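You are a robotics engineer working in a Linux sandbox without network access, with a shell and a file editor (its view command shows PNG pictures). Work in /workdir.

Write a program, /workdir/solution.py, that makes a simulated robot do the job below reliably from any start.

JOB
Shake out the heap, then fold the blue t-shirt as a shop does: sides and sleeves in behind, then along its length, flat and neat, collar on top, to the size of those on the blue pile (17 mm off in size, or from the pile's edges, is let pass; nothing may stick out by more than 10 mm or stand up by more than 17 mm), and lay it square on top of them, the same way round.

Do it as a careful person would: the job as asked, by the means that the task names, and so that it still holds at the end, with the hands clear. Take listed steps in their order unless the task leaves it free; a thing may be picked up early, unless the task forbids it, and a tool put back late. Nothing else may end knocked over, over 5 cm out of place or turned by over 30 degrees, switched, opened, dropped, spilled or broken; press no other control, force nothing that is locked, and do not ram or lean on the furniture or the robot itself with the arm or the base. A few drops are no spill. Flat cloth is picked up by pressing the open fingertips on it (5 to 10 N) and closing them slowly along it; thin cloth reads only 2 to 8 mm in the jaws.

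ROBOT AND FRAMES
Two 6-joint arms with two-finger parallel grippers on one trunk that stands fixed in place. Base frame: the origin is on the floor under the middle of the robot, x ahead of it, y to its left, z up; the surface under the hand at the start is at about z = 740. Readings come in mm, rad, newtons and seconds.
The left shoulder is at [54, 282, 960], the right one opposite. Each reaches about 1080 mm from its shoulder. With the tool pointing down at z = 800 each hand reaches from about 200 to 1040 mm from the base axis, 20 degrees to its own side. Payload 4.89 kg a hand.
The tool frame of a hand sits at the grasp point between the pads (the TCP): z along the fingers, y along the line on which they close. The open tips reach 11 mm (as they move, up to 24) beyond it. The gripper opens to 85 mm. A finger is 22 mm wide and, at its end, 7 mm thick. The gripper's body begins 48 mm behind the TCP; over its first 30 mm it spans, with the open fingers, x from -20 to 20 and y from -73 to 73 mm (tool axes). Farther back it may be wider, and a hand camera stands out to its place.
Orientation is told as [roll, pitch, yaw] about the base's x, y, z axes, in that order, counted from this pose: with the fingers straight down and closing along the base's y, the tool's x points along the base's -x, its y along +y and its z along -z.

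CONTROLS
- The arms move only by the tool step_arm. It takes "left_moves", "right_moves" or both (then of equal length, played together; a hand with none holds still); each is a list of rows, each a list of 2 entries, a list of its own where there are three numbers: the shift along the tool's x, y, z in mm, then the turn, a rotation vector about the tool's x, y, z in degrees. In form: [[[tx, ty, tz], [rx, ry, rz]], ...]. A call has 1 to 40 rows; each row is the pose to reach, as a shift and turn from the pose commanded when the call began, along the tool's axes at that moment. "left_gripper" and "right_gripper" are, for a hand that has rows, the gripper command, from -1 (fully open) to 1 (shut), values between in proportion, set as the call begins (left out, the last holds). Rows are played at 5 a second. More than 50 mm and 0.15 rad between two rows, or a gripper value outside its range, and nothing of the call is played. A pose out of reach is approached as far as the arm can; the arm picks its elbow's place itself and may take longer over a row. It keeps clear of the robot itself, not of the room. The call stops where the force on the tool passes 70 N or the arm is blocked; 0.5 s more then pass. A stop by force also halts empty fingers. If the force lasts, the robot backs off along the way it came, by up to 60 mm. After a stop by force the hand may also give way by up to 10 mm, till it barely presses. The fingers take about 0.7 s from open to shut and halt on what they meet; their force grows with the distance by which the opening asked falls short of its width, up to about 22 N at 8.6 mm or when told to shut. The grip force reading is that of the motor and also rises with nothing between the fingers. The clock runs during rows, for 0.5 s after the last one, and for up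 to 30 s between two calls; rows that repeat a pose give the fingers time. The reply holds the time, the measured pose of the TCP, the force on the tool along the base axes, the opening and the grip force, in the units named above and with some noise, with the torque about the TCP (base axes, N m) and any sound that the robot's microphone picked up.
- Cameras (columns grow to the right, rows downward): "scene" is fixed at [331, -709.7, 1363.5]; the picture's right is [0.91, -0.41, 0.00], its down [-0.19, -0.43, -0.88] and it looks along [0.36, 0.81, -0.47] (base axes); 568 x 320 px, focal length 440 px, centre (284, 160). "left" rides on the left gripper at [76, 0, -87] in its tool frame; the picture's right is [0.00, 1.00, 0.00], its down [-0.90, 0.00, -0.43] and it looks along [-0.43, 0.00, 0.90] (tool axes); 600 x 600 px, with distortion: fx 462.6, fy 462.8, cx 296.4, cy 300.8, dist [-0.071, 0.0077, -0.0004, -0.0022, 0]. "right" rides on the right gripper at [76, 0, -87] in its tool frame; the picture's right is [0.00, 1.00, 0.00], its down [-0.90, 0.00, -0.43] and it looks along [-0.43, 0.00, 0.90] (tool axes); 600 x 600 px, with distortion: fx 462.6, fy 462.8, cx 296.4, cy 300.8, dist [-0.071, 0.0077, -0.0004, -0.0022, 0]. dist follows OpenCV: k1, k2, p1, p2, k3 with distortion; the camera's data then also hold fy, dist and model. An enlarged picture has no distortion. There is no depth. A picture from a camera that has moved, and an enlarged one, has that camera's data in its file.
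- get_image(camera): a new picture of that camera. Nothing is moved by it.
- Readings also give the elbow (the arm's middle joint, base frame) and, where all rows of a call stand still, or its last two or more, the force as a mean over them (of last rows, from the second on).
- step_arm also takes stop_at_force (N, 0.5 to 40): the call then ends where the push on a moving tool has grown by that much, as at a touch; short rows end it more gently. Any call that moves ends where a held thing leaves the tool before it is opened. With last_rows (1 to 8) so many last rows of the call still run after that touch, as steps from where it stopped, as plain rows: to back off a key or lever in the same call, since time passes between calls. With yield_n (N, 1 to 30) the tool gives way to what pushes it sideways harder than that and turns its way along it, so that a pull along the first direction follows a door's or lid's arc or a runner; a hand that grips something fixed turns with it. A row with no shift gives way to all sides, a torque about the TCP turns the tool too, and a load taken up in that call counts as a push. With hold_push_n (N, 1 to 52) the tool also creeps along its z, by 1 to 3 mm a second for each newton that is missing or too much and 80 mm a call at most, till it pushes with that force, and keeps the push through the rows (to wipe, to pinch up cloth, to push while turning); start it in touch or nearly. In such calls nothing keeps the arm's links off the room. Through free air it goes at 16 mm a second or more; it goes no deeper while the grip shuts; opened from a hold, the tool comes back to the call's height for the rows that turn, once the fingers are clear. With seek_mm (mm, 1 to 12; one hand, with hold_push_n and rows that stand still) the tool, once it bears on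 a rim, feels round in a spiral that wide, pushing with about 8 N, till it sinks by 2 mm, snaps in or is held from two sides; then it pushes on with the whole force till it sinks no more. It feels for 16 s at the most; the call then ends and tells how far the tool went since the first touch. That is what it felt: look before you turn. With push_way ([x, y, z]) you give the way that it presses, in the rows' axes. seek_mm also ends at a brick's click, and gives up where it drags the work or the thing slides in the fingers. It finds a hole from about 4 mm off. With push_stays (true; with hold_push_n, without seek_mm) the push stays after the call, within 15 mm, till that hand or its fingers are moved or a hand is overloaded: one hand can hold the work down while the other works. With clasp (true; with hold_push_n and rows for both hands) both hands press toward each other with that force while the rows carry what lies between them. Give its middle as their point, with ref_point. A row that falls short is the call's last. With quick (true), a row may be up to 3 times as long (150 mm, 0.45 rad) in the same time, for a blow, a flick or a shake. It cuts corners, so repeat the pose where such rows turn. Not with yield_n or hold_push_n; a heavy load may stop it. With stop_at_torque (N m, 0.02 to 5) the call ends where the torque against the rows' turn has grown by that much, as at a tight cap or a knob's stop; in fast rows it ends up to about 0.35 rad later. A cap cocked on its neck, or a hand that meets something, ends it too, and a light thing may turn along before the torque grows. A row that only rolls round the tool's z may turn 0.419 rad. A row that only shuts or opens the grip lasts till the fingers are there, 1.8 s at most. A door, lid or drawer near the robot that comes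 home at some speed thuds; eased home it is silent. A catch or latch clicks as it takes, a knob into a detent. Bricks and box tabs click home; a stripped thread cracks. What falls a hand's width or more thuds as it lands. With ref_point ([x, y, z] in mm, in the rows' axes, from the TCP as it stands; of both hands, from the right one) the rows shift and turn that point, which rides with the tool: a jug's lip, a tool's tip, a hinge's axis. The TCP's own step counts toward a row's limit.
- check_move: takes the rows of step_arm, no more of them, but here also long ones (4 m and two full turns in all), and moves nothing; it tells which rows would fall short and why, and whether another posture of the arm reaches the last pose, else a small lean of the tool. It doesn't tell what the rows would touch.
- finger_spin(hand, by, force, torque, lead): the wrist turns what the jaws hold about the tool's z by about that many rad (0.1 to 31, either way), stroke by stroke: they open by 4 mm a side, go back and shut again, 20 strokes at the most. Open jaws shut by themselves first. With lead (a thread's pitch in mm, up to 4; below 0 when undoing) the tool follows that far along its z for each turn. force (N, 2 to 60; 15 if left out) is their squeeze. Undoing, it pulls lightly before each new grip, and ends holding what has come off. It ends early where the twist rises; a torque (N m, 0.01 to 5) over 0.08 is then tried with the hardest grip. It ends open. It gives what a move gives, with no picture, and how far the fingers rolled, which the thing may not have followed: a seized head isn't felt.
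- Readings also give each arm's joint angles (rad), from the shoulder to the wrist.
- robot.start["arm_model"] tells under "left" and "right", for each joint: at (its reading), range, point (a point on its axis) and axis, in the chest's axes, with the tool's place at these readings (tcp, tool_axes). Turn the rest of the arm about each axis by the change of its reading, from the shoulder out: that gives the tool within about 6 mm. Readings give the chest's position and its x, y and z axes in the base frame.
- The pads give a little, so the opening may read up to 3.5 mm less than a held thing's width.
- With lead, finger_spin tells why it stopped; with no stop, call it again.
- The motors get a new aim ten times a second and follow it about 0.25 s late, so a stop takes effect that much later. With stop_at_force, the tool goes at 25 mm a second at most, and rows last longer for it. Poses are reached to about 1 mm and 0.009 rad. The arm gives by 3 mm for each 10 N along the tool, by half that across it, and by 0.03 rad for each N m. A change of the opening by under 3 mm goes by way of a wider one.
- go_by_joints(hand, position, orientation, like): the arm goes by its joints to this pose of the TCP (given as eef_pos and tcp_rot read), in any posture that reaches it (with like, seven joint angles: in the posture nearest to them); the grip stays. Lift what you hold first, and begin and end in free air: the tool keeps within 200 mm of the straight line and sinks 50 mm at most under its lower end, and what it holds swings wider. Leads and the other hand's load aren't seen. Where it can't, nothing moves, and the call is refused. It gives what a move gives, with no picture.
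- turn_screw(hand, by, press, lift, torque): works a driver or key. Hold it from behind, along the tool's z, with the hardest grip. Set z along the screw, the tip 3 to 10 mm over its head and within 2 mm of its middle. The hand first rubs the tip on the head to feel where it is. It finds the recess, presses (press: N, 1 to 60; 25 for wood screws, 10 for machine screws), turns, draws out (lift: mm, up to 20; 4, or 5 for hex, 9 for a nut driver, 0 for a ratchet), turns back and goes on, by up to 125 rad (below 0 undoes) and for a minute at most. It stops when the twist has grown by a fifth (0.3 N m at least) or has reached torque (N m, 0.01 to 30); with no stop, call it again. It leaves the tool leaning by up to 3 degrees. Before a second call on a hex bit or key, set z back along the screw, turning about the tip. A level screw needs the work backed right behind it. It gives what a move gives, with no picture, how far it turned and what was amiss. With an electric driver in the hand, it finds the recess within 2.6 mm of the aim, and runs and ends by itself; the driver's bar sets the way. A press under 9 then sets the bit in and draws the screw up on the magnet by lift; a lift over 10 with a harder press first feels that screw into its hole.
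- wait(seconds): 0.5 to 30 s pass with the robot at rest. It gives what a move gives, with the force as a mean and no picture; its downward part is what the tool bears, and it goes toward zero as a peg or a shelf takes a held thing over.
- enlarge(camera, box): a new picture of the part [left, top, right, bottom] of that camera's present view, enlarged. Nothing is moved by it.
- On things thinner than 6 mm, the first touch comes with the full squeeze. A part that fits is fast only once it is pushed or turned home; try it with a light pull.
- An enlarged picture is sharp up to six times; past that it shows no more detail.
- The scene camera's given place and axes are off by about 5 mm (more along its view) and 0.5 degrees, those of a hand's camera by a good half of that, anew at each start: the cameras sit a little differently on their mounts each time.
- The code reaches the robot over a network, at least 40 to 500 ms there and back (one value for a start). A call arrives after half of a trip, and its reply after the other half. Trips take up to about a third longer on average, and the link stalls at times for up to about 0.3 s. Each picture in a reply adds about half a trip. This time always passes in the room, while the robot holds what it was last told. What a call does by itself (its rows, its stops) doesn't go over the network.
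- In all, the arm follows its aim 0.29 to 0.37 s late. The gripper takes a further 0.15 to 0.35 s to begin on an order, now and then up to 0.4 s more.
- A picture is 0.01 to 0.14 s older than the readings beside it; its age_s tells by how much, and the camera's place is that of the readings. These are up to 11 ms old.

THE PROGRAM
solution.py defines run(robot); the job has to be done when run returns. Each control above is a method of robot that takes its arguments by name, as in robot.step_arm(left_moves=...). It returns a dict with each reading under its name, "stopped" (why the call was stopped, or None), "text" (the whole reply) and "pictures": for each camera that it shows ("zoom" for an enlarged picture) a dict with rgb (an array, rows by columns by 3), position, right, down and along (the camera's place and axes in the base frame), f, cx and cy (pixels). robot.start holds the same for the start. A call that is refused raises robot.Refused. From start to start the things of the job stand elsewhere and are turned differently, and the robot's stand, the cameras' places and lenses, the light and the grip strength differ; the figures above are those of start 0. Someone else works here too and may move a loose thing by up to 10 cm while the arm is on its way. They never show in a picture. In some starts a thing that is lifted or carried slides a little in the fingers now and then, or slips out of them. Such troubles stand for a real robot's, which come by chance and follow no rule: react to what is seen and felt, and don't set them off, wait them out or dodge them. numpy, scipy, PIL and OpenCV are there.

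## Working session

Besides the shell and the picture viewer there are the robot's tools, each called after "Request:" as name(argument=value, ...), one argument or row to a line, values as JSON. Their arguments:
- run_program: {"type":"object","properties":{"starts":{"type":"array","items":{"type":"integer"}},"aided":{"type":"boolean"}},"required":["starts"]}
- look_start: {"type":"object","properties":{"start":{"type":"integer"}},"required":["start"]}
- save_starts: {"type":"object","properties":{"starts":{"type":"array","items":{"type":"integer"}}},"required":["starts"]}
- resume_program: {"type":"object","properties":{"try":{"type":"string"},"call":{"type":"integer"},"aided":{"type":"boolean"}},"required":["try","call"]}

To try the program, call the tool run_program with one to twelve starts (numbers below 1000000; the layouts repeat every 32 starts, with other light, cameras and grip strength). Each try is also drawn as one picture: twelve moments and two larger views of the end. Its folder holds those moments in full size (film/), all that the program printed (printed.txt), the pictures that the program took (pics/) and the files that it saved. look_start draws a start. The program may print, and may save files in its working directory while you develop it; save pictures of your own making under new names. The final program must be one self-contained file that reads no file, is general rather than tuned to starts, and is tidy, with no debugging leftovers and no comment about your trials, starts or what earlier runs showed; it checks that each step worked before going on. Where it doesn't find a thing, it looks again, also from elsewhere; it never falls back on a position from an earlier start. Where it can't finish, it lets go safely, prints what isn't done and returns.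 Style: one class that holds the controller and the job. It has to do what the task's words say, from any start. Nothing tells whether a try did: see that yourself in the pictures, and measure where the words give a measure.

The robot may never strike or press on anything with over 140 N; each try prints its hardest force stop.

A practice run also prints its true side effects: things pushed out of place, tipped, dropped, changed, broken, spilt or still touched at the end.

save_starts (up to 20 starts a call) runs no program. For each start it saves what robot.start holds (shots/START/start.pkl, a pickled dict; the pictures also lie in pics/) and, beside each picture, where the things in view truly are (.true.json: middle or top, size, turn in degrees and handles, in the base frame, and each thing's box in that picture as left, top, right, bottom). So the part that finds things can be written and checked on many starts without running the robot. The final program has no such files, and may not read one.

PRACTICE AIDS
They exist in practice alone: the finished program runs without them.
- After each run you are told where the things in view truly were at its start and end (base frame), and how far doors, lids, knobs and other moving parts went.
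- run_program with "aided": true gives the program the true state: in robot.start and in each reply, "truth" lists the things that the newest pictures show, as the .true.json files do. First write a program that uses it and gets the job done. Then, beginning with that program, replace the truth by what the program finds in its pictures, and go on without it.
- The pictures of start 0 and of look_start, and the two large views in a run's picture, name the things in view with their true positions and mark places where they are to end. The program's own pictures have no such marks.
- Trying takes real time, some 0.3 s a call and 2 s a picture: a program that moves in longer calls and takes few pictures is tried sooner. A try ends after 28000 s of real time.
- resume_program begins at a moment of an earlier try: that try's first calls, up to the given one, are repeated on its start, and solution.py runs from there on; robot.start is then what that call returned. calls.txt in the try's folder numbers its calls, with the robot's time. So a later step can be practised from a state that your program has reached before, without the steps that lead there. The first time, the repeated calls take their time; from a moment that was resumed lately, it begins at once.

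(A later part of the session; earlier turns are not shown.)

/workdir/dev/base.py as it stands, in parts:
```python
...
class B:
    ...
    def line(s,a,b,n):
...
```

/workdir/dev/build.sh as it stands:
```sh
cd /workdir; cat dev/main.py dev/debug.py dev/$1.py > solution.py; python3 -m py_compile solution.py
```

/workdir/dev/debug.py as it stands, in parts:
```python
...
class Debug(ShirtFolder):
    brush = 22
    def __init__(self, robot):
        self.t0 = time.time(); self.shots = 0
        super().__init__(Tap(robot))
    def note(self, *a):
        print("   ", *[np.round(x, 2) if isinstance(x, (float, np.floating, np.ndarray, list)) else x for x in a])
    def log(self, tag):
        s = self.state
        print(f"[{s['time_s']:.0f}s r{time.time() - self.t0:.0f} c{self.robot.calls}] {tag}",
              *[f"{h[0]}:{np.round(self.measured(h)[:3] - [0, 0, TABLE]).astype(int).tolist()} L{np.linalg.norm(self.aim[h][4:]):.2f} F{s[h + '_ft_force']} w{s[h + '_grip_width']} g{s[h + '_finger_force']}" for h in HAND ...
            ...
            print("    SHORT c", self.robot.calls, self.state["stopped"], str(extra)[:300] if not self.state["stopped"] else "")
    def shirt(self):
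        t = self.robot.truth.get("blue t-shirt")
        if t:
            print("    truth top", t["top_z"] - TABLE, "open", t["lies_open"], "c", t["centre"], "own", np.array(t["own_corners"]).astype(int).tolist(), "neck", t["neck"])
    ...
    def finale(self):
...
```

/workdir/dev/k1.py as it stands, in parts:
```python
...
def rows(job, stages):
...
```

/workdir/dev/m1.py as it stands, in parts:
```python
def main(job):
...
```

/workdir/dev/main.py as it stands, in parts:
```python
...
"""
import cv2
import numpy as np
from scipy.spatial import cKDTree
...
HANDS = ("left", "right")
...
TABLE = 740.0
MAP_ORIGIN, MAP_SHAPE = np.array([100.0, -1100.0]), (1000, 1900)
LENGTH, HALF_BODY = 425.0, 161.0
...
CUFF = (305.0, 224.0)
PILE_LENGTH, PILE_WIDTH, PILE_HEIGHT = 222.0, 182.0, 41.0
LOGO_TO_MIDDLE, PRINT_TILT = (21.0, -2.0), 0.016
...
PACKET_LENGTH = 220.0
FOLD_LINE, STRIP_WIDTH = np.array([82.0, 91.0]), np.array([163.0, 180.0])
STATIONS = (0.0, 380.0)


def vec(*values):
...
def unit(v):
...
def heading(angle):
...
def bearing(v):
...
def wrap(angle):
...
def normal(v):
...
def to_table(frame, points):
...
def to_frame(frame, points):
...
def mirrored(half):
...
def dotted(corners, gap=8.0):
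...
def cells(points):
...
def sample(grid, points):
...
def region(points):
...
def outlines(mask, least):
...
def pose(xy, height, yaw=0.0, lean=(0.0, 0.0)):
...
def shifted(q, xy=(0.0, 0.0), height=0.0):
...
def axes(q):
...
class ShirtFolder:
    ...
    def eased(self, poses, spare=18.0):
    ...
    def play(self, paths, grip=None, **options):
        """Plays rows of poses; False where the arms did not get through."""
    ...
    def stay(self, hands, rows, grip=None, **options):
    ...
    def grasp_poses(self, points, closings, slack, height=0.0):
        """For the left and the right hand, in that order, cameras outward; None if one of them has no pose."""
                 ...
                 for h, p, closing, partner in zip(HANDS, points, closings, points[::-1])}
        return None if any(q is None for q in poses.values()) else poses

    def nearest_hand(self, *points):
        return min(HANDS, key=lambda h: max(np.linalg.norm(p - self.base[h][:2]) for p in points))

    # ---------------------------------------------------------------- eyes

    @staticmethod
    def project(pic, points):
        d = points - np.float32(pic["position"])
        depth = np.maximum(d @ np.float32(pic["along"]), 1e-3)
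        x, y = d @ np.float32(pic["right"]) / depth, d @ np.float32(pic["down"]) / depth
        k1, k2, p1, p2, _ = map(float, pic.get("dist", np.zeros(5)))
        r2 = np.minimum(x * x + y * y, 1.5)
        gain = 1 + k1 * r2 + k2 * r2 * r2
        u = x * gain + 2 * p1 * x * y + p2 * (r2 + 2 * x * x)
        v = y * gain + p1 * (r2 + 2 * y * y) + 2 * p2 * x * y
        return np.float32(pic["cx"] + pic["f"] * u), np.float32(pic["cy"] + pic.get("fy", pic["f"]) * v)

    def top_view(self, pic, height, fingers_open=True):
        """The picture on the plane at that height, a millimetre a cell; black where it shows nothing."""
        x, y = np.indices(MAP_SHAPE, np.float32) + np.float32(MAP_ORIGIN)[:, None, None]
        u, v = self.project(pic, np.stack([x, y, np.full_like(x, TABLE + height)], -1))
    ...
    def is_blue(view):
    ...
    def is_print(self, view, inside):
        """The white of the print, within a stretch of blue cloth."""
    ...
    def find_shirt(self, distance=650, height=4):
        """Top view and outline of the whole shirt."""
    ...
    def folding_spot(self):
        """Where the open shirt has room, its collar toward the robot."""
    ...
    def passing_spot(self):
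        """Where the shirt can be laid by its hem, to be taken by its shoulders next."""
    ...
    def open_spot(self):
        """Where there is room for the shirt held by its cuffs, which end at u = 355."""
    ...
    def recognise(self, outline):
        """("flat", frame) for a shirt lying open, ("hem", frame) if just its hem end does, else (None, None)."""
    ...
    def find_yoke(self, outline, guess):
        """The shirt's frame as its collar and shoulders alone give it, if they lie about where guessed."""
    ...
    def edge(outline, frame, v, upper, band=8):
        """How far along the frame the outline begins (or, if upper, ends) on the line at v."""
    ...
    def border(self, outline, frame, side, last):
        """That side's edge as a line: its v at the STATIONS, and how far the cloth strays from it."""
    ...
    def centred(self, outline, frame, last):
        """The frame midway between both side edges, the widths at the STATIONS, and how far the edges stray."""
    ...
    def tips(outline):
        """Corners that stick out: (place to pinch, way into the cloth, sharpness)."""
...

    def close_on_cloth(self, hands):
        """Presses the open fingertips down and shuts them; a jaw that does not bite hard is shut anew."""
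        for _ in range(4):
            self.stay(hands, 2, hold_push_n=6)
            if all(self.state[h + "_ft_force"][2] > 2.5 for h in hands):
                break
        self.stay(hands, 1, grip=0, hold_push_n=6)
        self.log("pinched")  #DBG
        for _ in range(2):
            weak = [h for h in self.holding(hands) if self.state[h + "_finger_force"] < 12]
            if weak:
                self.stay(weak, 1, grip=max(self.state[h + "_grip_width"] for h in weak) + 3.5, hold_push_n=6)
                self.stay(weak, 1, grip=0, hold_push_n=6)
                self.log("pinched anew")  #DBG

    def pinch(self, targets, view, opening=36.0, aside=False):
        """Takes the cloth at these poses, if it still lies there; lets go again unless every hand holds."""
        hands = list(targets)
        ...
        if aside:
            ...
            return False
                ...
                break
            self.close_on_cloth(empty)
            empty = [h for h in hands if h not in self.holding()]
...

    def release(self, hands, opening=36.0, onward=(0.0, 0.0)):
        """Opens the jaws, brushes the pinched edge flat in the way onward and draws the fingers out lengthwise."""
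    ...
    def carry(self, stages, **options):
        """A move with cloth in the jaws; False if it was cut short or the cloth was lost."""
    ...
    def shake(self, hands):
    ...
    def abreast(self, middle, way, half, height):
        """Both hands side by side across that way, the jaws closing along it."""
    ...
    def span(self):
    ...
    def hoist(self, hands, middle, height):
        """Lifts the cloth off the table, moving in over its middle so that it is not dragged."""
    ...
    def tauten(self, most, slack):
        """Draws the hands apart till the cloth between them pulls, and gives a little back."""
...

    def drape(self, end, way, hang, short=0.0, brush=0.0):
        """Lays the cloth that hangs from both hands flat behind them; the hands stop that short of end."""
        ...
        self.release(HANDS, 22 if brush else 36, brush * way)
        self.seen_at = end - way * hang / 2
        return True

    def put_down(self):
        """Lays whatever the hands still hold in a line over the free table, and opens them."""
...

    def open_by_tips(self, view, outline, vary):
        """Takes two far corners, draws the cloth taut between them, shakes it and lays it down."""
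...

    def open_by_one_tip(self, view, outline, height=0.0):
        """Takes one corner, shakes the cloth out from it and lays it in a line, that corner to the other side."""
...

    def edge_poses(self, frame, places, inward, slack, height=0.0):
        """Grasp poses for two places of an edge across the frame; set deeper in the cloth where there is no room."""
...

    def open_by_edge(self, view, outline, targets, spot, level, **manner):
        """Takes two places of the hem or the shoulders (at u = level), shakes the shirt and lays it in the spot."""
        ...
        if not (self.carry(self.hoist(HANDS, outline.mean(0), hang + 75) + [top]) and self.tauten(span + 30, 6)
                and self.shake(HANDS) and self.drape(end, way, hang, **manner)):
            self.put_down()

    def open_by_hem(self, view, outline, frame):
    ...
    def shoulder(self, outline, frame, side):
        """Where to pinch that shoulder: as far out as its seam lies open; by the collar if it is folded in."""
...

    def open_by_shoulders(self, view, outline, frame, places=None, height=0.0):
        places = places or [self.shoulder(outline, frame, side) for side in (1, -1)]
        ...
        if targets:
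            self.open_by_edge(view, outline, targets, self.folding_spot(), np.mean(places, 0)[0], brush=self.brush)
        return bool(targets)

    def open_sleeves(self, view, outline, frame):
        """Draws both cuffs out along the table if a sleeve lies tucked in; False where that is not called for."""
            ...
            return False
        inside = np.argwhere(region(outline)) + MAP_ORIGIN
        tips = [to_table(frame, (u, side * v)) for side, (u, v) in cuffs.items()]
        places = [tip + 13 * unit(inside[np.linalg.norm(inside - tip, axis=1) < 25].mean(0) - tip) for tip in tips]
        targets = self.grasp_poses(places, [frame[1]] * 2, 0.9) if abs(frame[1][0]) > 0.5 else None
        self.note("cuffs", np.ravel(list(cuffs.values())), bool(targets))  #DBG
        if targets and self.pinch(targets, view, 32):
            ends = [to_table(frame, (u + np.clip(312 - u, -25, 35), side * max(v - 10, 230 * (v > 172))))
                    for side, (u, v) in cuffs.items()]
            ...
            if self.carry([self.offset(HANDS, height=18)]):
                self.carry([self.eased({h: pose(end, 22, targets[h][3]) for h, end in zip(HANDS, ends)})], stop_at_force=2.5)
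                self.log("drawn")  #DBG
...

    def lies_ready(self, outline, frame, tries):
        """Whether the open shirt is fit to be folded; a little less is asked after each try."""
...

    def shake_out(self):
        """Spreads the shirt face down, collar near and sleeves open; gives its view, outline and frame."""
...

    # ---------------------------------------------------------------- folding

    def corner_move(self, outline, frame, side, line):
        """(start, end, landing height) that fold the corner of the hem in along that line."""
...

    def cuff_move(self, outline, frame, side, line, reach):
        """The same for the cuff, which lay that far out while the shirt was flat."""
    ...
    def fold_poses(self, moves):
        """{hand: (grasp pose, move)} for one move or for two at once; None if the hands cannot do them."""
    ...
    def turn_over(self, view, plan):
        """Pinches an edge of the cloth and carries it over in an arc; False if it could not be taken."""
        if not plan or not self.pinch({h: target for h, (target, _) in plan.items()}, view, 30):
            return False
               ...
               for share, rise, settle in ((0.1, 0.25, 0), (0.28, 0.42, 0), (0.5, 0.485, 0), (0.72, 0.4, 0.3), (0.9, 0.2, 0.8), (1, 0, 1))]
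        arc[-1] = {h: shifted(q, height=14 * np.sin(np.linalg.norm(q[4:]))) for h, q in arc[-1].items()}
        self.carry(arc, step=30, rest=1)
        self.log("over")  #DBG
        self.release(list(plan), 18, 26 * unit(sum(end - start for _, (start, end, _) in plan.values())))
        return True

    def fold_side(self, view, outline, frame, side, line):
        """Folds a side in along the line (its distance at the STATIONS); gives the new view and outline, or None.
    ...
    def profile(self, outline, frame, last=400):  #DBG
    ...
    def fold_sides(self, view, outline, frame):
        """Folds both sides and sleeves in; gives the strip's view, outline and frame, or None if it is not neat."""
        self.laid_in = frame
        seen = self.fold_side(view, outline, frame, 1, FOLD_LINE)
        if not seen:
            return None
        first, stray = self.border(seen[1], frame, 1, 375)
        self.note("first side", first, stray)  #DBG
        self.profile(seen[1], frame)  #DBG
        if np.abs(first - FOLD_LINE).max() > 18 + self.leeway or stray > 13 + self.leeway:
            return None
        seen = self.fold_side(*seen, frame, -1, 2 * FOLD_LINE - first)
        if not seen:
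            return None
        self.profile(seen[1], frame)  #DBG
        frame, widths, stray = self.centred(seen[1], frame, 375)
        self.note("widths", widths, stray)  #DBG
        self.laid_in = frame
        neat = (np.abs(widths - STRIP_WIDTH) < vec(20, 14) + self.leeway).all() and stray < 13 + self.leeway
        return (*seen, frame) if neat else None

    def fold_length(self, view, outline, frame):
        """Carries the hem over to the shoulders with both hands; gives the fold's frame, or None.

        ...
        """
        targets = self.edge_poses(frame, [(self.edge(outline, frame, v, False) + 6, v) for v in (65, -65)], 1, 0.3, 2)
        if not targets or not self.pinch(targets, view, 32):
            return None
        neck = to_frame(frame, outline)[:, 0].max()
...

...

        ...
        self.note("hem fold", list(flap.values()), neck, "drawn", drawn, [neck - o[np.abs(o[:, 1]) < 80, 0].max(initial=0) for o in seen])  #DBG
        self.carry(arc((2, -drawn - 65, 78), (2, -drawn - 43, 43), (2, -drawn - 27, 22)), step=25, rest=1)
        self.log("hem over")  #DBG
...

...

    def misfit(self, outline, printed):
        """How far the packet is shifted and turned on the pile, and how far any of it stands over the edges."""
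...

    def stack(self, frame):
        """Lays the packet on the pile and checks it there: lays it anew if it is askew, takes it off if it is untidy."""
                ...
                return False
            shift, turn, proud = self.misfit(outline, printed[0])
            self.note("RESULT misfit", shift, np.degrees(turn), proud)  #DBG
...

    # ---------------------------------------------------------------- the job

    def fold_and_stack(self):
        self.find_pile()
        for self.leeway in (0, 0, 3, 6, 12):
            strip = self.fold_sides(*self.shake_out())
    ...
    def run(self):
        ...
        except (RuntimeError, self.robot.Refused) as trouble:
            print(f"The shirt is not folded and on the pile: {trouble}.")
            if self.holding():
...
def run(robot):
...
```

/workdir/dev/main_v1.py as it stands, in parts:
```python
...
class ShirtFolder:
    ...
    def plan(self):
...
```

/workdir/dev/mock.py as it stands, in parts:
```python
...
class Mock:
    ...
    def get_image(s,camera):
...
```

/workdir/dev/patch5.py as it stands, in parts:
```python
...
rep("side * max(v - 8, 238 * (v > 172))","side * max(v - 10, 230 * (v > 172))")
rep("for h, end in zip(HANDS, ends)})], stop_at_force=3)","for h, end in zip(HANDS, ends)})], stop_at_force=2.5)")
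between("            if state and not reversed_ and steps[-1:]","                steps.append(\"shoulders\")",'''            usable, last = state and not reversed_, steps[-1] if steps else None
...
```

```bash
cd /workdir; cat > dev/t_pair.py <<'E'
import sys,glob,re,cv2,numpy as np,ast
exec(open('dev/main.py').read())
J=ShirtFolder; rows=[]; nvis=0; n=0
for f in sorted(glob.glob('runs/0[12]*_start*/log.txt')):
    L=open(f).read().split('\n'); d=f[:-8]; first=True
    for i,l in enumerate(L):
        m=re.match(r'\s+view (\d+) c \d+ origin (\[.*\])',l)
        if not m or i+2>=len(L): continue
        t=re.search(r'own (\[\[.*\]\])',L[i+1]); fit=re.match(r'\s+fit ([\d.]+) ([\d.]+)',L[i+2])
        if not t or not fit: continue
        if first: first=False; continue
        if float(fit.group(1))>0.75 or float(fit.group(2))>0.78: continue
        im=cv2.imread(d+f'/top{int(m.group(1)):02d}.png')
        if im is None: continue
        view=np.zeros(MAP_SHAPE+(3,),'u1'); c=cells(np.array(ast.literal_eval(m.group(2))))
        if c.min()<0: 
            im=im[max(0,-c[0]):,max(0,-c[1]):]; c=np.maximum(c,0)
        view[c[0]:c[0]+im.shape[0],c[1]:c[1]+im.shape[1]]=im[...,::-1]
        own=np.array(ast.literal_eval(t.group(1)),float)[:,:2]
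        ols=outlines(J.is_blue(view),8000)
        if not ols: continue
        ol=min(ols,key=lambda o:np.linalg.norm(o.mean(0)-own.mean(0)))
        tree=cKDTree(ol); tips=J.tips(ol); n+=1
        vis=np.linalg.norm(own[0]-own[1])>270 and tree.query(own[:2])[0].max()<15; nvis+=vis
        for a,ia,sa in tips:
            for b,ib,sb in tips:
                A,B=a-14*ia,b-14*ib; D=np.linalg.norm(A-B)
                if a[1]>b[1] and 260<D<350:
                    g=tree.query(dotted([A,B]))[0].max()
                    if g<40:
                        ok=min(np.linalg.norm([A,B]-own[:2],axis=1).max(),np.linalg.norm([B,A]-own[:2],axis=1).max())<30
                        al=unit(B-A)
                        rows.append((ok,D,g,min(sa,sb),max(sa,sb),ia@al,-ib@al,abs(al[1]),d[5:]+':'+m.group(1)))
print(n,'views, hem visible',nvis)
for r in sorted(rows,key=lambda r:(-r[0],r[1])): print(int(r[0]),*['%.0f'%x for x in r[1:3]],*['%.2f'%x for x in r[3:8]],r[8])
E
python3 dev/t_pair.py > /tmp/pair.txt; head -1 /tmp/pair.txt; grep -c '^1' /tmp/pair.txt; grep -c '^0' /tmp/pair.txt; grep '^1' /tmp/pair.txt | head -50; grep '^0' /tmp/pair.txt | awk '$2>290 && $2<332 && $3<22' | head -40
```

```text
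76 views, hem visible 6
0
0Traceback (most recent call last):
  File "/workdir/dev/t_pair.py", line 35, in <module>
    for r in sorted(rows,key=lambda r:(-r[0],r[1])): print(int(r[0]),*['%.0f'%x for x in r[1:3]],*['%.2f'%x for x in r[3:8]],r[8])
             ~~~~~~^^^^^^^^^^^^^^^^^^^^^^^^^^^^^^^^
  File "/workdir/dev/t_pair.py", line 35, in <lambda>
    for r in sorted(rows,key=lambda r:(-r[0],r[1])): print(int(r[0]),*['%.0f'%x for x in r[1:3]],*['%.2f'%x for x in r[3:8]],r[8])
                                       ^^^^^
TypeError: The numpy boolean negative, the `-` operator, is not supported, use the `~` operator or the logical_not function instead.
```

```bash
cd /workdir; sed -i 's/(-r\[0\],r\[1\])/(-int(r[0]),r[1])/' dev/t_pair.py; python3 dev/t_pair.py > /tmp/pair.txt; cat /tmp/pair.txt | head -70
```

```text
76 views, hem visible 6
1 270 4 0.17 0.21 0.76 0.52 0.95 023_start36:5
1 277 12 0.19 0.30 0.39 0.64 0.34 023_start36:8
1 286 16 0.22 0.32 0.30 0.63 0.31 023_start36:7
1 289 13 0.15 0.20 0.76 0.63 0.94 025_start105:13
1 290 6 0.23 0.23 0.80 0.54 0.95 023_start6:4
1 291 16 0.18 0.19 0.71 0.90 1.00 013_start7:7
1 291 12 0.19 0.20 0.70 0.79 1.00 016_start13:3
1 294 8 0.19 0.34 0.73 0.81 0.54 025_start97:14
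1 297 12 0.15 0.18 0.84 0.74 1.00 013_start0:4
1 298 3 0.20 0.21 0.73 0.62 0.99 013_start0:7
1 314 36 0.12 0.14 0.78 0.93 0.99 013_start7:5
0 261 12 0.09 0.12 0.71 0.54 0.95 025_start105:13
0 261 12 0.18 0.18 0.70 0.05 0.01 013_start2:4
0 261 31 0.16 0.25 -0.65 0.84 0.50 016_start13:4
0 261 13 0.13 0.19 0.79 -0.25 0.57 023_start5:4
0 263 30 0.21 0.21 0.70 -0.55 0.03 025_start102:12
0 263 14 0.14 0.24 0.73 0.11 0.33 023_start9:5
0 264 12 0.13 0.21 0.73 -0.10 0.18 023_start9:4
0 266 23 0.18 0.18 0.85 0.25 0.87 013_start2:4
0 268 28 0.12 0.21 0.59 -0.25 0.00 013_start0:7
0 269 17 0.11 0.16 0.87 0.61 0.97 025_start97:11
0 270 14 0.09 0.19 0.93 0.19 0.98 025_start98:2
0 271 35 0.10 0.14 0.40 0.38 0.15 025_start100:11
0 273 3 0.21 0.23 0.59 0.68 0.96 023_start9:4
0 274 20 0.15 0.19 0.74 -0.18 0.56 023_start8:8
0 276 24 0.12 0.19 0.64 0.95 0.17 013_start15:5
0 276 14 0.08 0.20 0.91 -0.12 1.00 025_start109:13
0 276 11 0.08 0.13 0.56 0.35 0.97 013_start5:10
0 280 39 0.15 0.15 0.87 0.56 0.98 025_start102:12
0 281 38 0.13 0.20 0.53 0.14 0.20 025_start105:13
0 283 30 0.15 0.18 0.09 0.61 0.14 013_start7:7
0 283 15 0.18 0.20 0.56 0.74 0.62 025_start100:14
0 283 25 0.08 0.15 0.79 -0.21 0.99 013_start0:2
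0 284 8 0.12 0.19 0.80 0.31 0.40 023_start5:4
0 290 23 0.25 0.25 -0.55 0.99 0.91 013_start2:2
0 290 16 0.14 0.15 0.79 0.49 0.43 025_start98:13
0 291 23 0.14 0.22 0.05 0.39 1.00 013_start15:8
0 291 37 0.23 0.23 0.74 0.30 0.47 023_start6:4
0 293 35 0.16 0.16 0.85 0.44 0.98 025_start102:13
0 293 21 0.12 0.21 -0.54 0.52 0.95 025_start100:12
0 294 28 0.16 0.26 0.62 0.68 0.11 023_start36:7
0 294 34 0.19 0.20 0.92 0.64 0.83 025_start98:2
0 297 20 0.13 0.21 0.98 0.25 0.24 013_start15:5
0 297 32 0.14 0.14 0.87 0.41 0.97 025_start96:12
0 297 22 0.18 0.24 0.82 0.54 0.74 025_start109:13
0 300 20 0.11 0.16 0.62 0.73 0.27 025_start105:11
0 300 28 0.15 0.25 0.77 0.80 0.09 023_start36:8
0 303 28 0.19 0.23 0.39 0.61 0.24 016_start13:3
0 303 16 0.13 0.20 0.72 0.90 0.52 025_start100:13
0 303 36 0.17 0.18 0.80 0.47 0.98 025_start102:14
0 306 35 0.11 0.14 0.38 0.27 0.02 025_start97:11
0 306 20 0.20 0.21 0.69 0.31 0.85 025_start109:15
0 309 37 0.19 0.23 0.33 0.93 0.87 013_start0:7
0 309 23 0.13 0.26 0.79 0.51 0.39 016_start13:4
0 309 31 0.16 0.37 0.49 0.87 0.50 023_start36:6
0 310 31 0.21 0.26 0.84 0.78 0.99 013_start13:2
0 311 26 0.12 0.27 0.84 0.57 0.43 016_start13:5
0 311 35 0.14 0.27 0.58 0.96 0.47 023_start5:5
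0 312 33 0.20 0.25 0.84 0.80 0.99 013_start13:4
0 313 33 0.20 0.26 0.85 0.79 0.99 013_start13:3
0 316 29 0.15 0.21 0.86 0.51 0.95 023_start5:5
0 318 30 0.18 0.19 0.37 0.44 0.96 025_start97:14
0 319 21 0.19 0.26 0.77 0.46 0.60 023_start5:4
0 319 33 0.15 0.21 0.69 0.29 0.02 025_start102:12
0 320 31 0.17 0.20 0.89 0.53 0.95 023_start36:6
0 320 20 0.09 0.20 0.64 0.49 0.42 023_start8:5
0 320 33 0.18 0.18 0.52 0.87 0.95 025_start97:13
0 322 29 0.14 0.16 -0.54 0.41 0.33 013_start15:5
0 323 38 0.11 0.23 0.64 0.97 0.91 016_start13:4
```

```bash
cd /workdir; cat > dev/patch6.py <<'E'
s=open('dev/main_v6.py').read()
def rep(a,b):
    global s
    assert s.count(a)==1,(s.count(a),a)
    s=s.replace(a,b)
def between(a,b,new):
    global s
    i=s.index(a); j=s.index(b,i); s=s[:i]+new+s[j:]
rep("np.array([82.0, 91.0]), np.array([163.0, 180.0])","np.array([85.0, 95.0]), np.array([167.0, 186.0])")
rep("PILE_LENGTH, PILE_WIDTH, PILE_HEIGHT = 222.0, 182.0, 41.0","PILE_LENGTH, PILE_WIDTH, PILE_HEIGHT = 222.0, 182.0, 41.0")
rep("STATIONS = (0.0, 380.0)\n","STATIONS = (0.0, 380.0)\nLEEWAYS = (0, 1, 3, 6, 12)\n")

# pinch without drag
between("    def close_on_cloth(self, hands):","        self.stay(hands, 1, grip=0, hold_push_n=6)\n",'''    def close_on_cloth(self, hands, inward):
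        """Presses the open fingertips down and shuts them; a jaw that does not bite hard is shut anew.

        The finger that rests on the cloth drags it along as it shuts. Sliding inward first gives it that much slack.
        """
        for _ in range(4):
            self.stay(hands, 2, hold_push_n=6)
            if all(self.state[h + "_ft_force"][2] > 2.5 for h in hands):
                break
        if inward is not None:
            closing = {h: axes(self.aim[h])[:2, 1] for h in hands}
            slide = {h: way * np.sign(way @ inward) * (self.state[h + "_grip_width"] / 2 - 1) for h, way in closing.items()}
            self.play({h: [shifted(self.aim[h], slide[h] * share) for share in (0.5, 1)] for h in hands}, hold_push_n=6)
            self.log("slid")  #DBG
''')
rep("def pinch(self, targets, view, opening=36.0, aside=False):","def pinch(self, targets, view, opening=36.0, aside=False, inward=None):")
rep("self.close_on_cloth(empty)","self.close_on_cloth(empty, inward)")
between("        if not plan or not self.pinch({h: target","        arc[-1] = {h: shifted(q, height=14",'''        inward = plan and unit(sum(end - start for _, (start, end, _) in plan.values()))
        if not plan or not self.pinch({h: target for h, (target, _) in plan.items()}, view, 30, inward=inward):
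            return False
        ways = {h: (self.aim[h][:2], end - self.aim[h][:2], landing, target[3]) for h, (target, (_, end, landing)) in plan.items()}
        arc = [self.eased({h: pose(start + way * share, 2 + np.linalg.norm(way) * rise + (landing - 2) * settle, yaw)
                           for h, (start, way, landing, yaw) in ways.items()})
               for share, rise, settle in ((0.1, 0.25, 0), (0.28, 0.42, 0), (0.5, 0.485, 0), (0.72, 0.4, 0.3), (0.9, 0.2, 0.8), (1, 0, 1))]
''')
rep("self.release(list(plan), 18, 26 * unit(sum(end - start for _, (start, end, _) in plan.values())))","self.release(list(plan), 18, 26 * inward)")

# drape
between("    def drape(self, end, way, hang","        self.seen_at = end - way * hang / 2",'''    def drape(self, end, way, hang, short=0.0):
        """Lays the cloth that hangs from both hands flat behind them; the hands stop that short of end.

        Its lower edge is let come to rest clear of the table, so that it lands trailing and is not tucked under.
        """
        half = self.span() / 2
        if not self.carry([self.abreast(end - way * (hang + 45), way, half, hang + 30)], rest=3):
            return False
        self.hanging()  #DBG
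        stages = [self.abreast(end - way * (hang * (1 - share) - slack + 10), way, half, hang * (1 - share) + slack - 15)
                  for share, slack in ((0.05, 22), (0.3, 28), (0.6, 26), (0.88, 14))]
        end = end - way * short
        free = sample(self.room, to_table((end, way), [(25, half), (25, -half)])).min() > 0
        if not self.carry(stages + [self.abreast(end, way, half, 10 if free or way[0] < 0 else 45)], step=[30, 40, 46, 46, 25]):
            return False
        self.log("laid")  #DBG
        self.release(HANDS)
''')
rep("def open_by_edge(self, view, outline, targets, spot, level, **manner):","def open_by_edge(self, view, outline, targets, spot, level, short=0.0):")
rep("self.drape(end, way, hang, **manner)","self.drape(end, way, hang, short)")
rep(", np.mean(places, 0)[0], brush=self.brush)",", np.mean(places, 0)[0])")
rep("side * max(v - 10, 230 * (v > 172))","side * max(v - 8, 236 * (v > 172))")
rep("for h, end in zip(HANDS, ends)})], stop_at_force=2.5)","for h, end in zip(HANDS, ends)})], stop_at_force=3)")

# lays by two points
between("    def open_by_tips(self","    def open_by_one_tip",'''    def open_by_points(self, view, outline, targets):
        """Takes the cloth at two places, draws it taut between them, shakes it and lays it down."""
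        frame = self.open_spot()
        if not self.pinch(targets, view, 40):
            return
        self.laid_in = None
        top = self.abreast(to_table(frame, (100, 0)), frame[1], max(80.0, self.span() / 2 - 20), 520)
        done = self.carry(self.hoist(HANDS, outline.mean(0), 520) + [top])
        for _ in range(2):
            done = done and self.tauten(500, 20) and self.shake(HANDS)
        if not (done and self.drape(to_table(frame, (355, 0)), frame[1], 325)):
            self.put_down()

    def open_by_tips(self, view, outline, vary):
        """Opens the shirt by two far corners of its outline."""
        tips, pairs = self.tips(outline), []
        for a, b in permutations(tips, 2):
            gap = a[0] - b[0]
            if np.linalg.norm(gap) > 160 and gap[1] > 0.45 * np.linalg.norm(gap):
                pairs.append((min(gap[1], 300) + 500 * (a[2] + b[2]) + vary * self.random.uniform(0, 150), a, b))
        for _, a, b in sorted(pairs, key=lambda pair: -pair[0]):
            targets = self.grasp_poses([a[0], b[0]], [normal(a[1]), normal(b[1])], 0.3)
            if targets:
                self.open_by_points(view, outline, targets)
                return True
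        return False

    def open_by_cuffs(self, view, outline, frame):
        """Opens a shirt whose sleeves hang down along its sides."""
        u, v = to_frame(frame, outline).T
        cuffs = [outline[(side * v - 0.3 * u - 1000 * (np.abs(u - 275) > 55)).argmax()] for side in (1, -1)]
        places = sorted((self.within(outline, cuff) for cuff in cuffs), key=lambda p: -p[1])
        targets = self.grasp_poses(places, [frame[1]] * 2, 0.9) if abs(frame[1][0]) > 0.5 else None
        if targets:
            self.open_by_points(view, outline, targets)
        return bool(targets)

    def open_by_corners(self, view, outline):
        """Opens the shirt by two square corners that have a straight edge as long as the hem between them."""
        tree = cKDTree(outline)
        for (a, into_a, sharp_a), (b, into_b, sharp_b) in permutations(self.tips(outline), 2):
            along = unit(a - b)
            square = min(sharp_a, sharp_b) > 0.14 and all(0.28 < c < 0.93 for c in (-into_a @ along, into_b @ along))
            straight = tree.query(dotted([a - 14 * into_a, b - 14 * into_b]))[0].max() < 17
            if along[1] > 0.3 and 248 < np.linalg.norm(a - b) < 305 and square and straight:
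                targets = self.grasp_poses([a, b], [normal(along)] * 2, 0.9)
                if targets:
                    self.open_by_edge(view, outline, targets, self.passing_spot(), 6, short=25)
                    return True
        return False

''')
rep('import cv2\n','from itertools import permutations\n\nimport cv2\n')
rep('''    @staticmethod
    def tips(outline):''','''    @staticmethod
    def within(outline, tip):
        """The place to pinch that point of the outline."""
        inside = np.argwhere(region(outline)) + MAP_ORIGIN
        return tip + 13 * unit(inside[np.linalg.norm(inside - tip, axis=1) < 25].mean(0) - tip)

    @staticmethod
    def tips(outline):''')
between("        inside = np.argwhere(region(outline)) + MAP_ORIGIN\n        tips = [to_table","        targets = self.grasp_poses(places, [frame[1]] * 2, 0.9) if abs(frame[1][0]) > 0.5 else None\n        self.note(\"cuffs\"",
'''        places = [self.within(outline, to_table(frame, (u, side * v))) for side, (u, v) in cuffs.items()]
''')
between("    def open_by_shoulders(self","    def open_sleeves",'''    def open_by_shoulders(self, view, outline, frame, places, height=0.0):
        self.note("shoulders", np.array(places).ravel())  #DBG
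        targets = self.edge_poses(frame, places, -1, 1.2, height)
        if targets:
            self.open_by_edge(view, outline, targets, self.folding_spot(), np.mean(places, 0)[0])
        return bool(targets)

    def unfold(self, view, outline, frame, height=0.0):
        """Takes a folded shirt on both sides of its collar and lets it fall open."""
        ends = [self.edge(outline, frame, v, True) for v in (66, -66)]
        frame = (to_table(frame, (np.mean(ends) + 10 - LENGTH, 0)), frame[1])
        places = [(self.edge(outline, frame, v, True) - 10, v) for v in (66, -66)]
        if not self.open_by_shoulders(view, outline, frame, places, height) and height:
            self.open_by_one_tip(view, outline, height)

''')
between("    def shake_out(self):","    # ---------------------------------------------------------------- folding",'''    def next_step(self, view, outline, frame, yoke, steps):
        """Does the step that opens the shirt best, and names it. frame and yoke are None where not made out."""
        last, lays = steps[-1], [step for step in steps if step != "sleeves"]
        shoulders = yoke and [self.shoulder(outline, yoke, side) for side in (1, -1)]
        bare = yoke and min(abs(v) for _, v in shoulders) > 120 and lays[-2:] != ["shoulders"] * 2
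        if frame and last != "sleeves" and steps[-6:].count("sleeves") < 2 and self.open_sleeves(view, outline, frame):
            return "sleeves"
        if yoke and (bare or last in ("hem", "sleeves")) and self.open_by_shoulders(view, outline, yoke, shoulders):
            return "shoulders"
        if frame and lays[-3:] != ["hem"] * 3 and self.open_by_hem(view, outline, frame):
            return "hem"
        if yoke and last != "cuffs" and self.open_by_cuffs(view, outline, yoke):
            return "cuffs"
        if last not in ("none", "hem") and self.open_by_corners(view, outline):
            return "hem"
        if lays[-3:] != ["tips"] * 3 and self.open_by_tips(view, outline, vary=last != "none"):
            return "tips"
        self.open_by_one_tip(view, outline)
        return "one tip"

    def shake_out(self):
        """Spreads the shirt face down, collar near and sleeves open; gives its view, outline and frame."""
        steps, tries = ["none"], 0
        while len(steps) < 30:
            view, outline = self.find_shirt(650 if len(steps) > 1 or self.laid_in else 450)
            state, frame = self.recognise(outline)
            guess = frame or self.laid_in
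            yoke = guess and self.find_yoke(outline, guess)
            face_up = self.is_print(view, region(outline)).sum() > 800
            if state == "flat" and not face_up and steps[-1] not in ("hem", "sleeves"):
                if self.lies_ready(outline, frame, tries):
                    return view, outline, (frame[0], unit(to_table(yoke or frame, (LENGTH, 0)) - frame[0]))
                tries += 1
            if not yoke and state and (state == "flat" or steps[-1] == "sleeves"):
                yoke = (to_table(frame, (min(to_frame(frame, outline)[:, 0].max() - LENGTH, 0), 0)), frame[1])
            if state == "flat" and abs(frame[1][0]) > 0.5 and face_up != (frame[1][0] > 0):
                self.open_by_one_tip(view, outline)
                steps.append("one tip")
            else:
                steps.append(self.next_step(view, outline, frame, yoke, steps))
            self.log("step " + steps[-1])  #DBG
        raise RuntimeError("the shirt would not lie flat")

''')
between("        self.laid_in = frame\n        seen = self.fold_side(view, outline, frame, 1","    def fold_length",'''        self.laid_in = frame
        seen = self.fold_side(view, outline, frame, 1, FOLD_LINE)
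        if not seen:
            return None
        first, stray = self.border(seen[1], frame, 1, 375)
        self.note("first side", first, stray)  #DBG
        self.profile(seen[1], frame)  #DBG
        if np.abs(first - FOLD_LINE).max() < 18 + self.leeway and stray < 13 + self.leeway:
            seen = self.fold_side(*seen, frame, -1, 2 * FOLD_LINE - first) or self.find_shirt()
            self.profile(seen[1], frame)  #DBG
            strip, widths, stray = self.centred(seen[1], frame, 375)
            self.note("widths", widths, stray)  #DBG
            if (np.abs(widths - STRIP_WIDTH) < vec(20, 15) + self.leeway).all() and stray < 13 + self.leeway:
                self.laid_in = strip
                return (*seen, strip)
        self.unfold(*seen, frame)
        return None

''')
rep("self.edge(outline, frame, v, False) + 6, v) for v in (65, -65)], 1, 0.3, 2)\n        if not targets or not self.pinch(targets, view, 32):\n            return None",
    "self.edge(outline, frame, v, False) + 8, v) for v in (65, -65)], 1, 0.3, 2)\n        if not targets or not self.pinch(targets, view, 38):\n            self.unfold(*self.find_shirt(), frame)\n            return None")
rep("(2, -drawn - 65, 78), (2, -drawn - 43, 43), (2, -drawn - 27, 22)","(2, -drawn - 68, 78), (2, -drawn - 46, 43), (2, -drawn - 30, 22)")
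between("    def misfit(self","    def stack",'''    def misfit(self, outline):
        """How far the packet is shifted on the pile, how far its worst edge is off, and how far its sides bulge."""
        u, v = to_frame(self.pile, outline).T
        near = np.nan_to_num(np.median([self.edge(outline, self.pile, line, False) for line in range(-60, 61, 15)]))
        sides = [np.array([np.max(side * v[np.abs(u - station) < 8], initial=0) for station in np.linspace(near + 22, u.max() - 26, 12)])
                 for side in (1, -1)]
        half = vec(PILE_LENGTH, PILE_WIDTH) / 2
        over, under = vec(u.max(), np.median(sides[0])) - half, vec(-near, np.median(sides[1])) - half
        bulge = max((side - np.linspace(side[0], side[-1], len(side))).max() for side in sides)
        self.note("RESULT edges", over, under, "bulge", bulge, "proud", (np.abs([u, v]).max(1) - half).max())  #DBG
        return np.maximum(over, 0) - np.maximum(under, 0), (np.abs([u, v]).max(1) - half).max(), bulge

''')
between("            shift, turn, proud = self.misfit(outline, printed[0])","    # ---------------------------------------------------------------- the job",'''            shift, proud, bulge = self.misfit(outline)
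            turn = wrap(bearing(printed[0][1]) - bearing(self.pile[1]))
            self.note("RESULT misfit", shift, np.degrees(turn), proud, bulge)  #DBG
            axis = heading(bearing(self.pile[1]) + turn * (abs(turn) > 0.12))
            frame, places = (to_table(self.pile, shift) - axis * PILE_LENGTH / 2, axis), [(10, 66), (10, -66)]
            if bulge > 13 + self.leeway:
                break
            if np.abs(shift).max() < 13 and abs(turn) < 0.09 + self.leeway / 100 and proud < 14 + self.leeway:
                return True
        if self.leeway == LEEWAYS[-1]:
            raise RuntimeError("the shirt lies on the pile, but not as neatly as the others")
        self.unfold(view, outline, frame, PILE_HEIGHT + 8)
        return False

''')
rep("for self.leeway in (0, 0, 3, 6, 12):","for self.leeway in LEEWAYS:")
rep('print(f"The shirt is not folded and on the pile: {trouble}.")','print(f"The job is not done: {trouble}.")')
open('dev/main.py','w').write(s)
E
python3 dev/patch6.py && python3 - <<'E'
s=open('/workdir/dev/debug.py').read()
s=s.replace("    brush = 22\n","")
s=s.replace("    def shirt(self):","""    def hanging(self):
        if not self.robot.truth or self.laid_in is None or self.shots > 6: return
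        self.robot.get_image(camera="scene"); t = self.robot.truth.get("blue t-shirt")
        print("    hanging z", [round(p[2] - TABLE) for p in t["own_corners"]], round(t["neck"][2] - TABLE), "hand", round(self.aim["left"][2] - TABLE), "size", t.get("size"), "top", t["top_z"] - TABLE)
    def shirt(self):""")
open('/workdir/dev/debug.py','w').write(s)
E
cat > dev/m1.py <<'E'
def main(job):
    log, misfit = job.log, job.misfit
    t0 = job.state["time_s"]
    def limited(tag):
        log(tag)
        if tag.startswith("step") and job.state["time_s"] > t0 + 480: raise RuntimeError("time")
    job.log = limited
    def strict(*a):
        shift, proud, bulge = misfit(*a)
        if job.state["time_s"] < t0 + 295:
            print("    RESULT misfit (forced redo)", shift.round(), proud.round(1), bulge.round(1))
            bulge = 40.0
        return shift, proud, bulge
    job.misfit = strict
    job.run()
    job.finale()
E
bash dev/build.sh m1; cat dev/mock.py
```

```text
"""Kinematic stand-in: checks row limits and shows stored top views."""
import sys,os,pickle,json,cv2,numpy as np
from scipy.spatial.transform import Rotation as R
sys.path.insert(0,'/workdir/dev'); from off import load
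DOWN=np.diag([-1.,1,-1])
class Refused(Exception): pass
class Mock:
    Refused=Refused
    def __init__(s,world):
        s.start=pickle.load(open('/workdir/shots/9/start.pkl','rb')); s.st=dict(s.start); s.world=world; s.t=0; s.rel=0
        s.P={h:np.array(s.start[h+'_eef_pos'],float) for h in('left','right')}; s.F={h:DOWN.copy() for h in s.P}; s.yaw={h:0. for h in s.P}
    def step_arm(s,**k):
        st=dict(s.st); st['stopped']=None; st['text']=''; rel=False
        for h in s.P:
            if h+'_moves' not in k: continue
            rows=k[h+'_moves']; assert 1<=len(rows)<=40
            p0,F0=s.P[h].copy(),s.F[h].copy(); lim=3 if k.get('quick') else 1
            if 'stop_at_force' in k: rows=rows[:max(1,len(rows)-1)]
            for t,r in rows:
                p=p0+F0@np.array(t); F=F0@R.from_rotvec(r,degrees=True).as_matrix()
                d=R.from_matrix(F@s.F[h].T).as_rotvec()
                assert np.linalg.norm(p-s.P[h])<=50*lim and np.linalg.norm(d)<=.15*lim,(h,np.linalg.norm(p-s.P[h]),d)
                s.yaw[h]+=d[2]; s.P[h],s.F[h]=p,F
            st[h+'_eef_pos']=s.P[h].tolist(); st[h+'_tcp_rot']=R.from_matrix(s.F[h]@DOWN.T).as_euler('xyz').tolist()
            st[h+'_joint angles']=[0]*6+[s.yaw[h]*(1 if h=='left' else -1)]
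            st[h+'_ft_force']=[0,0,6 if 'hold_push_n' in k else 0]
            if h+'_gripper' in k:
                w=max(3,(1-k[h+'_gripper'])*42.5)
                if st[h+'_grip_width']<5<w: rel=True
                st[h+'_grip_width']=w; st[h+'_finger_force']=20
        s.rel+=rel; s.t+=.2*len(rows)+.8; st['time_s']=s.t
        if 'stop_at_force' in k: st['stopped']='touch'
        s.st=st; return st
    def get_image(s,camera):
        F,P=s.F[camera],s.P[camera]
        pic=dict(position=P+F@[76,0,-87],right=F@[0,1,0],down=F@[-.902,0,-.431],along=F@[-.431,0,.902],f=462.6,cx=296.4,cy=300.8)
        v,u=np.indices((600,600)); d=((u-pic['cx'])/pic['f'])[...,None]*pic['right']+((v-pic['cy'])/pic['f'])[...,None]*pic['down']+pic['along']
        def hit(z):
            g=pic['position']+d*((z-pic['position'][2])/d[...,2])[...,None]; return (g[...,1]+1100).astype('f4'),(g[...,0]-100).astype('f4')
        low,high=s.world(s.rel)
        a=cv2.remap(low,*hit(744),cv2.INTER_LINEAR); b=cv2.remap(high,*hit(778),cv2.INTER_LINEAR)
        pic['rgb']=np.where(cv2.erode(b,np.ones((3,3)))>0,b,a)
        return dict(s.st,pictures={camera:pic})
```

```bash
cd /workdir; grep -h "RESULT left" runs/02[45]*/log.txt | sed 's/.*near/near/' | head -12; for s in 96 100 102 103 111; do grep "laid" runs/025_start$s/log.txt | sed -n 3p | cut -c1-150; done
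sed -i 's/places = \[(self.edge(outline, frame, v, True) - 10, v) for v in (66, -66)\]/places = [(self.edge(outline, frame, v, True) - 14, v) for v in (66, -66)]/' dev/patch6.py; python3 dev/patch6.py
cat > dev/t_six.py <<'E'
import sys,glob,re,cv2,numpy as np,pickle,ast
src=open('dev/main.py').read(); exec(src)
class J(ShirtFolder):
    def note(s,*a): print('   ',*[np.round(x,1) if isinstance(x,(float,np.ndarray,np.floating)) else x for x in a])
    def log(s,t):
        if t in('slid','pinched','over'): print(t,{h:np.round(s.aim[h],1).tolist() for h in HANDS})
    def heard(s,x): pass
    def hanging(s): pass
    def show_view(s,*a): pass
    def still_there(s,*a): return True
sys.path.insert(0,'dev')
from mock import Mock
def load(d,k):
    L=open(d+'/log.txt').read()
    o=np.array(ast.literal_eval(re.search(rf'view {k} c \d+ origin (\[.*\])',L).group(1)))
    im=cv2.imread(d+f'/top{k:02d}.png')[...,::-1]
    view=np.zeros(MAP_SHAPE+(3,),'u1'); c=cells(o)
    if c[0]<0: im=im[-c[0]:]; c[0]=0
    view[c[0]:c[0]+im.shape[0],c[1]:c[1]+600]=im
    return view
def make(view):
    j=J(Mock(lambda n:(view,view*0))); j.room=np.full(MAP_SHAPE,50,'f4'); j.pile=(vec(400,500),vec(1,0)); j.room[:150]=-20; j.room[640:]=-20
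    return j
def big(view): return outlines(J.is_blue(view),20000)[0]
if __name__=='__main__':
    d='runs/025_start96'; flat=load(d,5); j=make(flat); ol=big(flat); st,fr=j.recognise(ol)
    j.turn_over(flat,j.fold_poses([j.corner_move(ol,fr,1,85)]))
    j.turn_over(flat,j.fold_poses([j.cuff_move(ol,fr,-1,95,245),j.corner_move(ol,fr,-1,85)]))
    strip=load(d,8); j.unfold(strip,big(strip),fr)
    ims=[]
    for s,k in ((96,11),(96,12),(96,13),(97,10),(97,11),(97,14),(100,11),(100,13),(102,11),(102,12),(109,10),(109,14)):
        view=load(f'runs/025_start{s}',k); ol=big(view); j=make(view); j.note=j.log=lambda *a:None
        got=[]; j.pinch=lambda t,*a,**k:(got.append(t),True)[1]; j.holding=lambda h=HANDS:list(h)
        state,frame=j.recognise(ol); ax=heading(np.pi+0.3)
        guess=frame or (ol.mean(0)-ax*215,ax); yoke=j.find_yoke(ol,guess)
        print(s,k,state,bool(yoke),j.next_step(view,ol,frame,yoke,['none','tips'] if k==14 or s==100 and k==13 else ['none']))
        im=view[...,::-1].copy()
        for q in got[0].values(): 
            p=cells(q[:2]); y=axes(q)[:2,1]*18; cv2.line(im,tuple((p-y).astype(int)[::-1].tolist()),tuple((p+y).astype(int)[::-1].tolist()),(0,255,255),3)
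        c=cells(ol.mean(0)); ims.append(cv2.resize(cv2.copyMakeBorder(im,300,300,300,300,0)[c[0]+20:c[0]+580,c[1]+20:c[1]+580],(300,300)))
    cv2.imwrite('view/m.png',np.vstack([np.hstack(ims[:6]),np.hstack(ims[6:])]))
E
python3 dev/t_six.py
```

```text
near [-117, -118, -116, -115, -114] far [116, 119, 104, 114, 108]
near [-118, -119, -118, -118, -117] far [98, 108, 96, 103, 101]
near [-111, -111, -109, -106, -102] far [109, 117, 107, 114, 119]
near [-107, -110, -110, -112, -112] far [115, 115, 100, 107, 103]
near [-120, -120, -119, -118, -115] far [119, 112, 122, 128, 114]
near [-126, -127, -128, -127, -126] far [106, 101, 99, 110, 102]
near [-123, -123, -122, -120, -118] far [109, 103, 105, 115, 104]
near [-114, -114, -112, -112, -110] far [111, 104, 99, 111, 104]
near [-120, -120, -116, -114, -111] far [107, 101, 102, 112, 106]
near [-121, -123, -122, -118, -116] far [114, 108, 106, 113, 103]
near [-117, -120, -121, -121, -119] far [99, 104, 93, 103, 98]
near [-119, -120, -118, -116, -113] far [126, 119, 115, 125, 114]
[147s r1382 c63] laid l:[306, -351, 11] L0.39 F[1.2, -1.5, 0.9] w2.3 g33.1 r:[390, -646, 9] L0.00 F[-0.9, 1.7, -0.1] w3.0 g32.3
[145s r1337 c66] laid l:[307, -307, 9] L0.32 F[0.3, -1.4, -0.1] w2.5 g23.7 r:[349, -611, 10] L0.00 F[0.3, 1.9, 0.0] w2.3 g23.8
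[142s r1380 c68] laid l:[255, -202, 8] L0.24 F[1.4, -1.6, 0.3] w2.7 g37.0 r:[341, -504, 7] L0.04 F[0.0, 1.8, 0.0] w2.8 g36.8
[149s r1336 c67] laid l:[246, -252, 7] L0.50 F[0.7, -0.5, 0.7] w1.7 g25.7 r:[333, -552, 8] L0.00 F[-0.8, -0.2, -0.2] w2.0 g25.9
[151s r1335 c64] laid l:[295, -259, 12] L0.20 F[0.4, -1.7, -0.7] w2.6 g29.8 r:[424, -544, 10] L0.00 F[-0.2, 1.6, 1.2] w2.3 g29.6
    fit 1.0 1.0
slid {'left': [430.0, 500.0, 1140.0, 0.0, 0.0, 0.0], 'right': [724.5, -519.3, 743.7, 0.0, -0.0, -0.0]}
pinched {'left': [430.0, 500.0, 1140.0, 0.0, 0.0, 0.0], 'right': [724.5, -519.3, 743.7, 0.0, -0.0, -0.0]}
over {'left': [430.0, 500.0, 1140.0, 0.0, 0.0, 0.0], 'right': [684.7, -411.0, 754.0, 0.0, 0.0, 0.0]}
slid {'left': [638.7, -255.9, 744.0, -2.9, 0.0, 0.0], 'right': [336.8, -271.8, 744.0, 0.3, -0.0, 0.0]}
pinched {'left': [638.7, -255.9, 744.0, -2.9, 0.0, 0.0], 'right': [336.8, -271.8, 744.0, 0.3, -0.0, 0.0]}
over {'left': [672.1, -367.5, 760.0, -2.9, 0.3, -0.3], 'right': [411.7, -508.4, 762.0, 0.3, 0.0, 0.0]}
    shoulders [402.9  66.  399.1 -66. ]
pinched {'left': [294.2, -441.2, 744.8, -1.0, -0.5, -0.1], 'right': [330.3, -568.2, 745.6, 1.5, -0.0, 0.1]}
96 11 None True cuffs
96 12 None True cuffs
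96 13 flat True hem
97 10 None True cuffs
97 11 None True shoulders
97 14 None False hem
100 11 None True cuffs
100 13 None False tips
102 11 None True cuffs
102 12 None True cuffs
109 10 hem False tips
109 14 hem False hem
```

View /workdir/view/m.png

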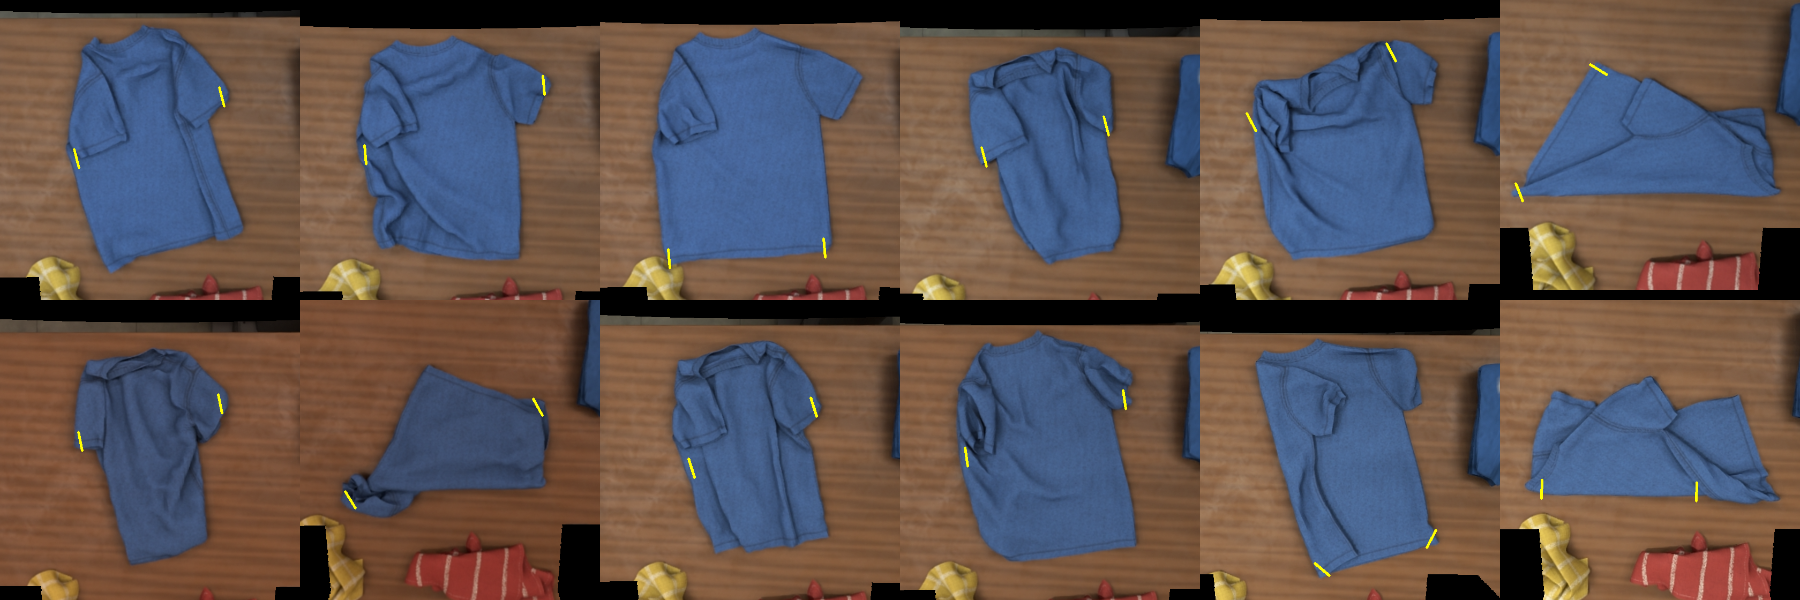

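```bash
cd /workdir; python3 - <<'E'
s=open('dev/patch6.py').read()
s=s.replace("(np.abs(u - 275) > 55)","(np.abs(u - 285) > 45)")
s=s.replace("open('dev/main.py','w')",'''rep("hems.append(((gaps < 9).mean(), frame))","""beside = sample(inside, to_table(frame, mirrored([(20, 190), (50, 190), (80, 190)])))
                hems.append(((gaps < 9).mean() - beside.mean(), frame))""")
open('dev/main.py','w')''')
open('dev/patch6.py','w').write(s)
E
python3 dev/patch6.py; python3 dev/t_six.py | tail -12 | tr '\n' ';'; bash dev/build.sh m1
```

```text
96 11 None True cuffs;96 12 None True cuffs;96 13 flat True hem;97 10 None True cuffs;97 11 None True shoulders;97 14 None False hem;100 11 None True cuffs;100 13 None False tips;102 11 None True cuffs;102 12 None True cuffs;109 10 None True cuffs;109 14 None False tips;
```

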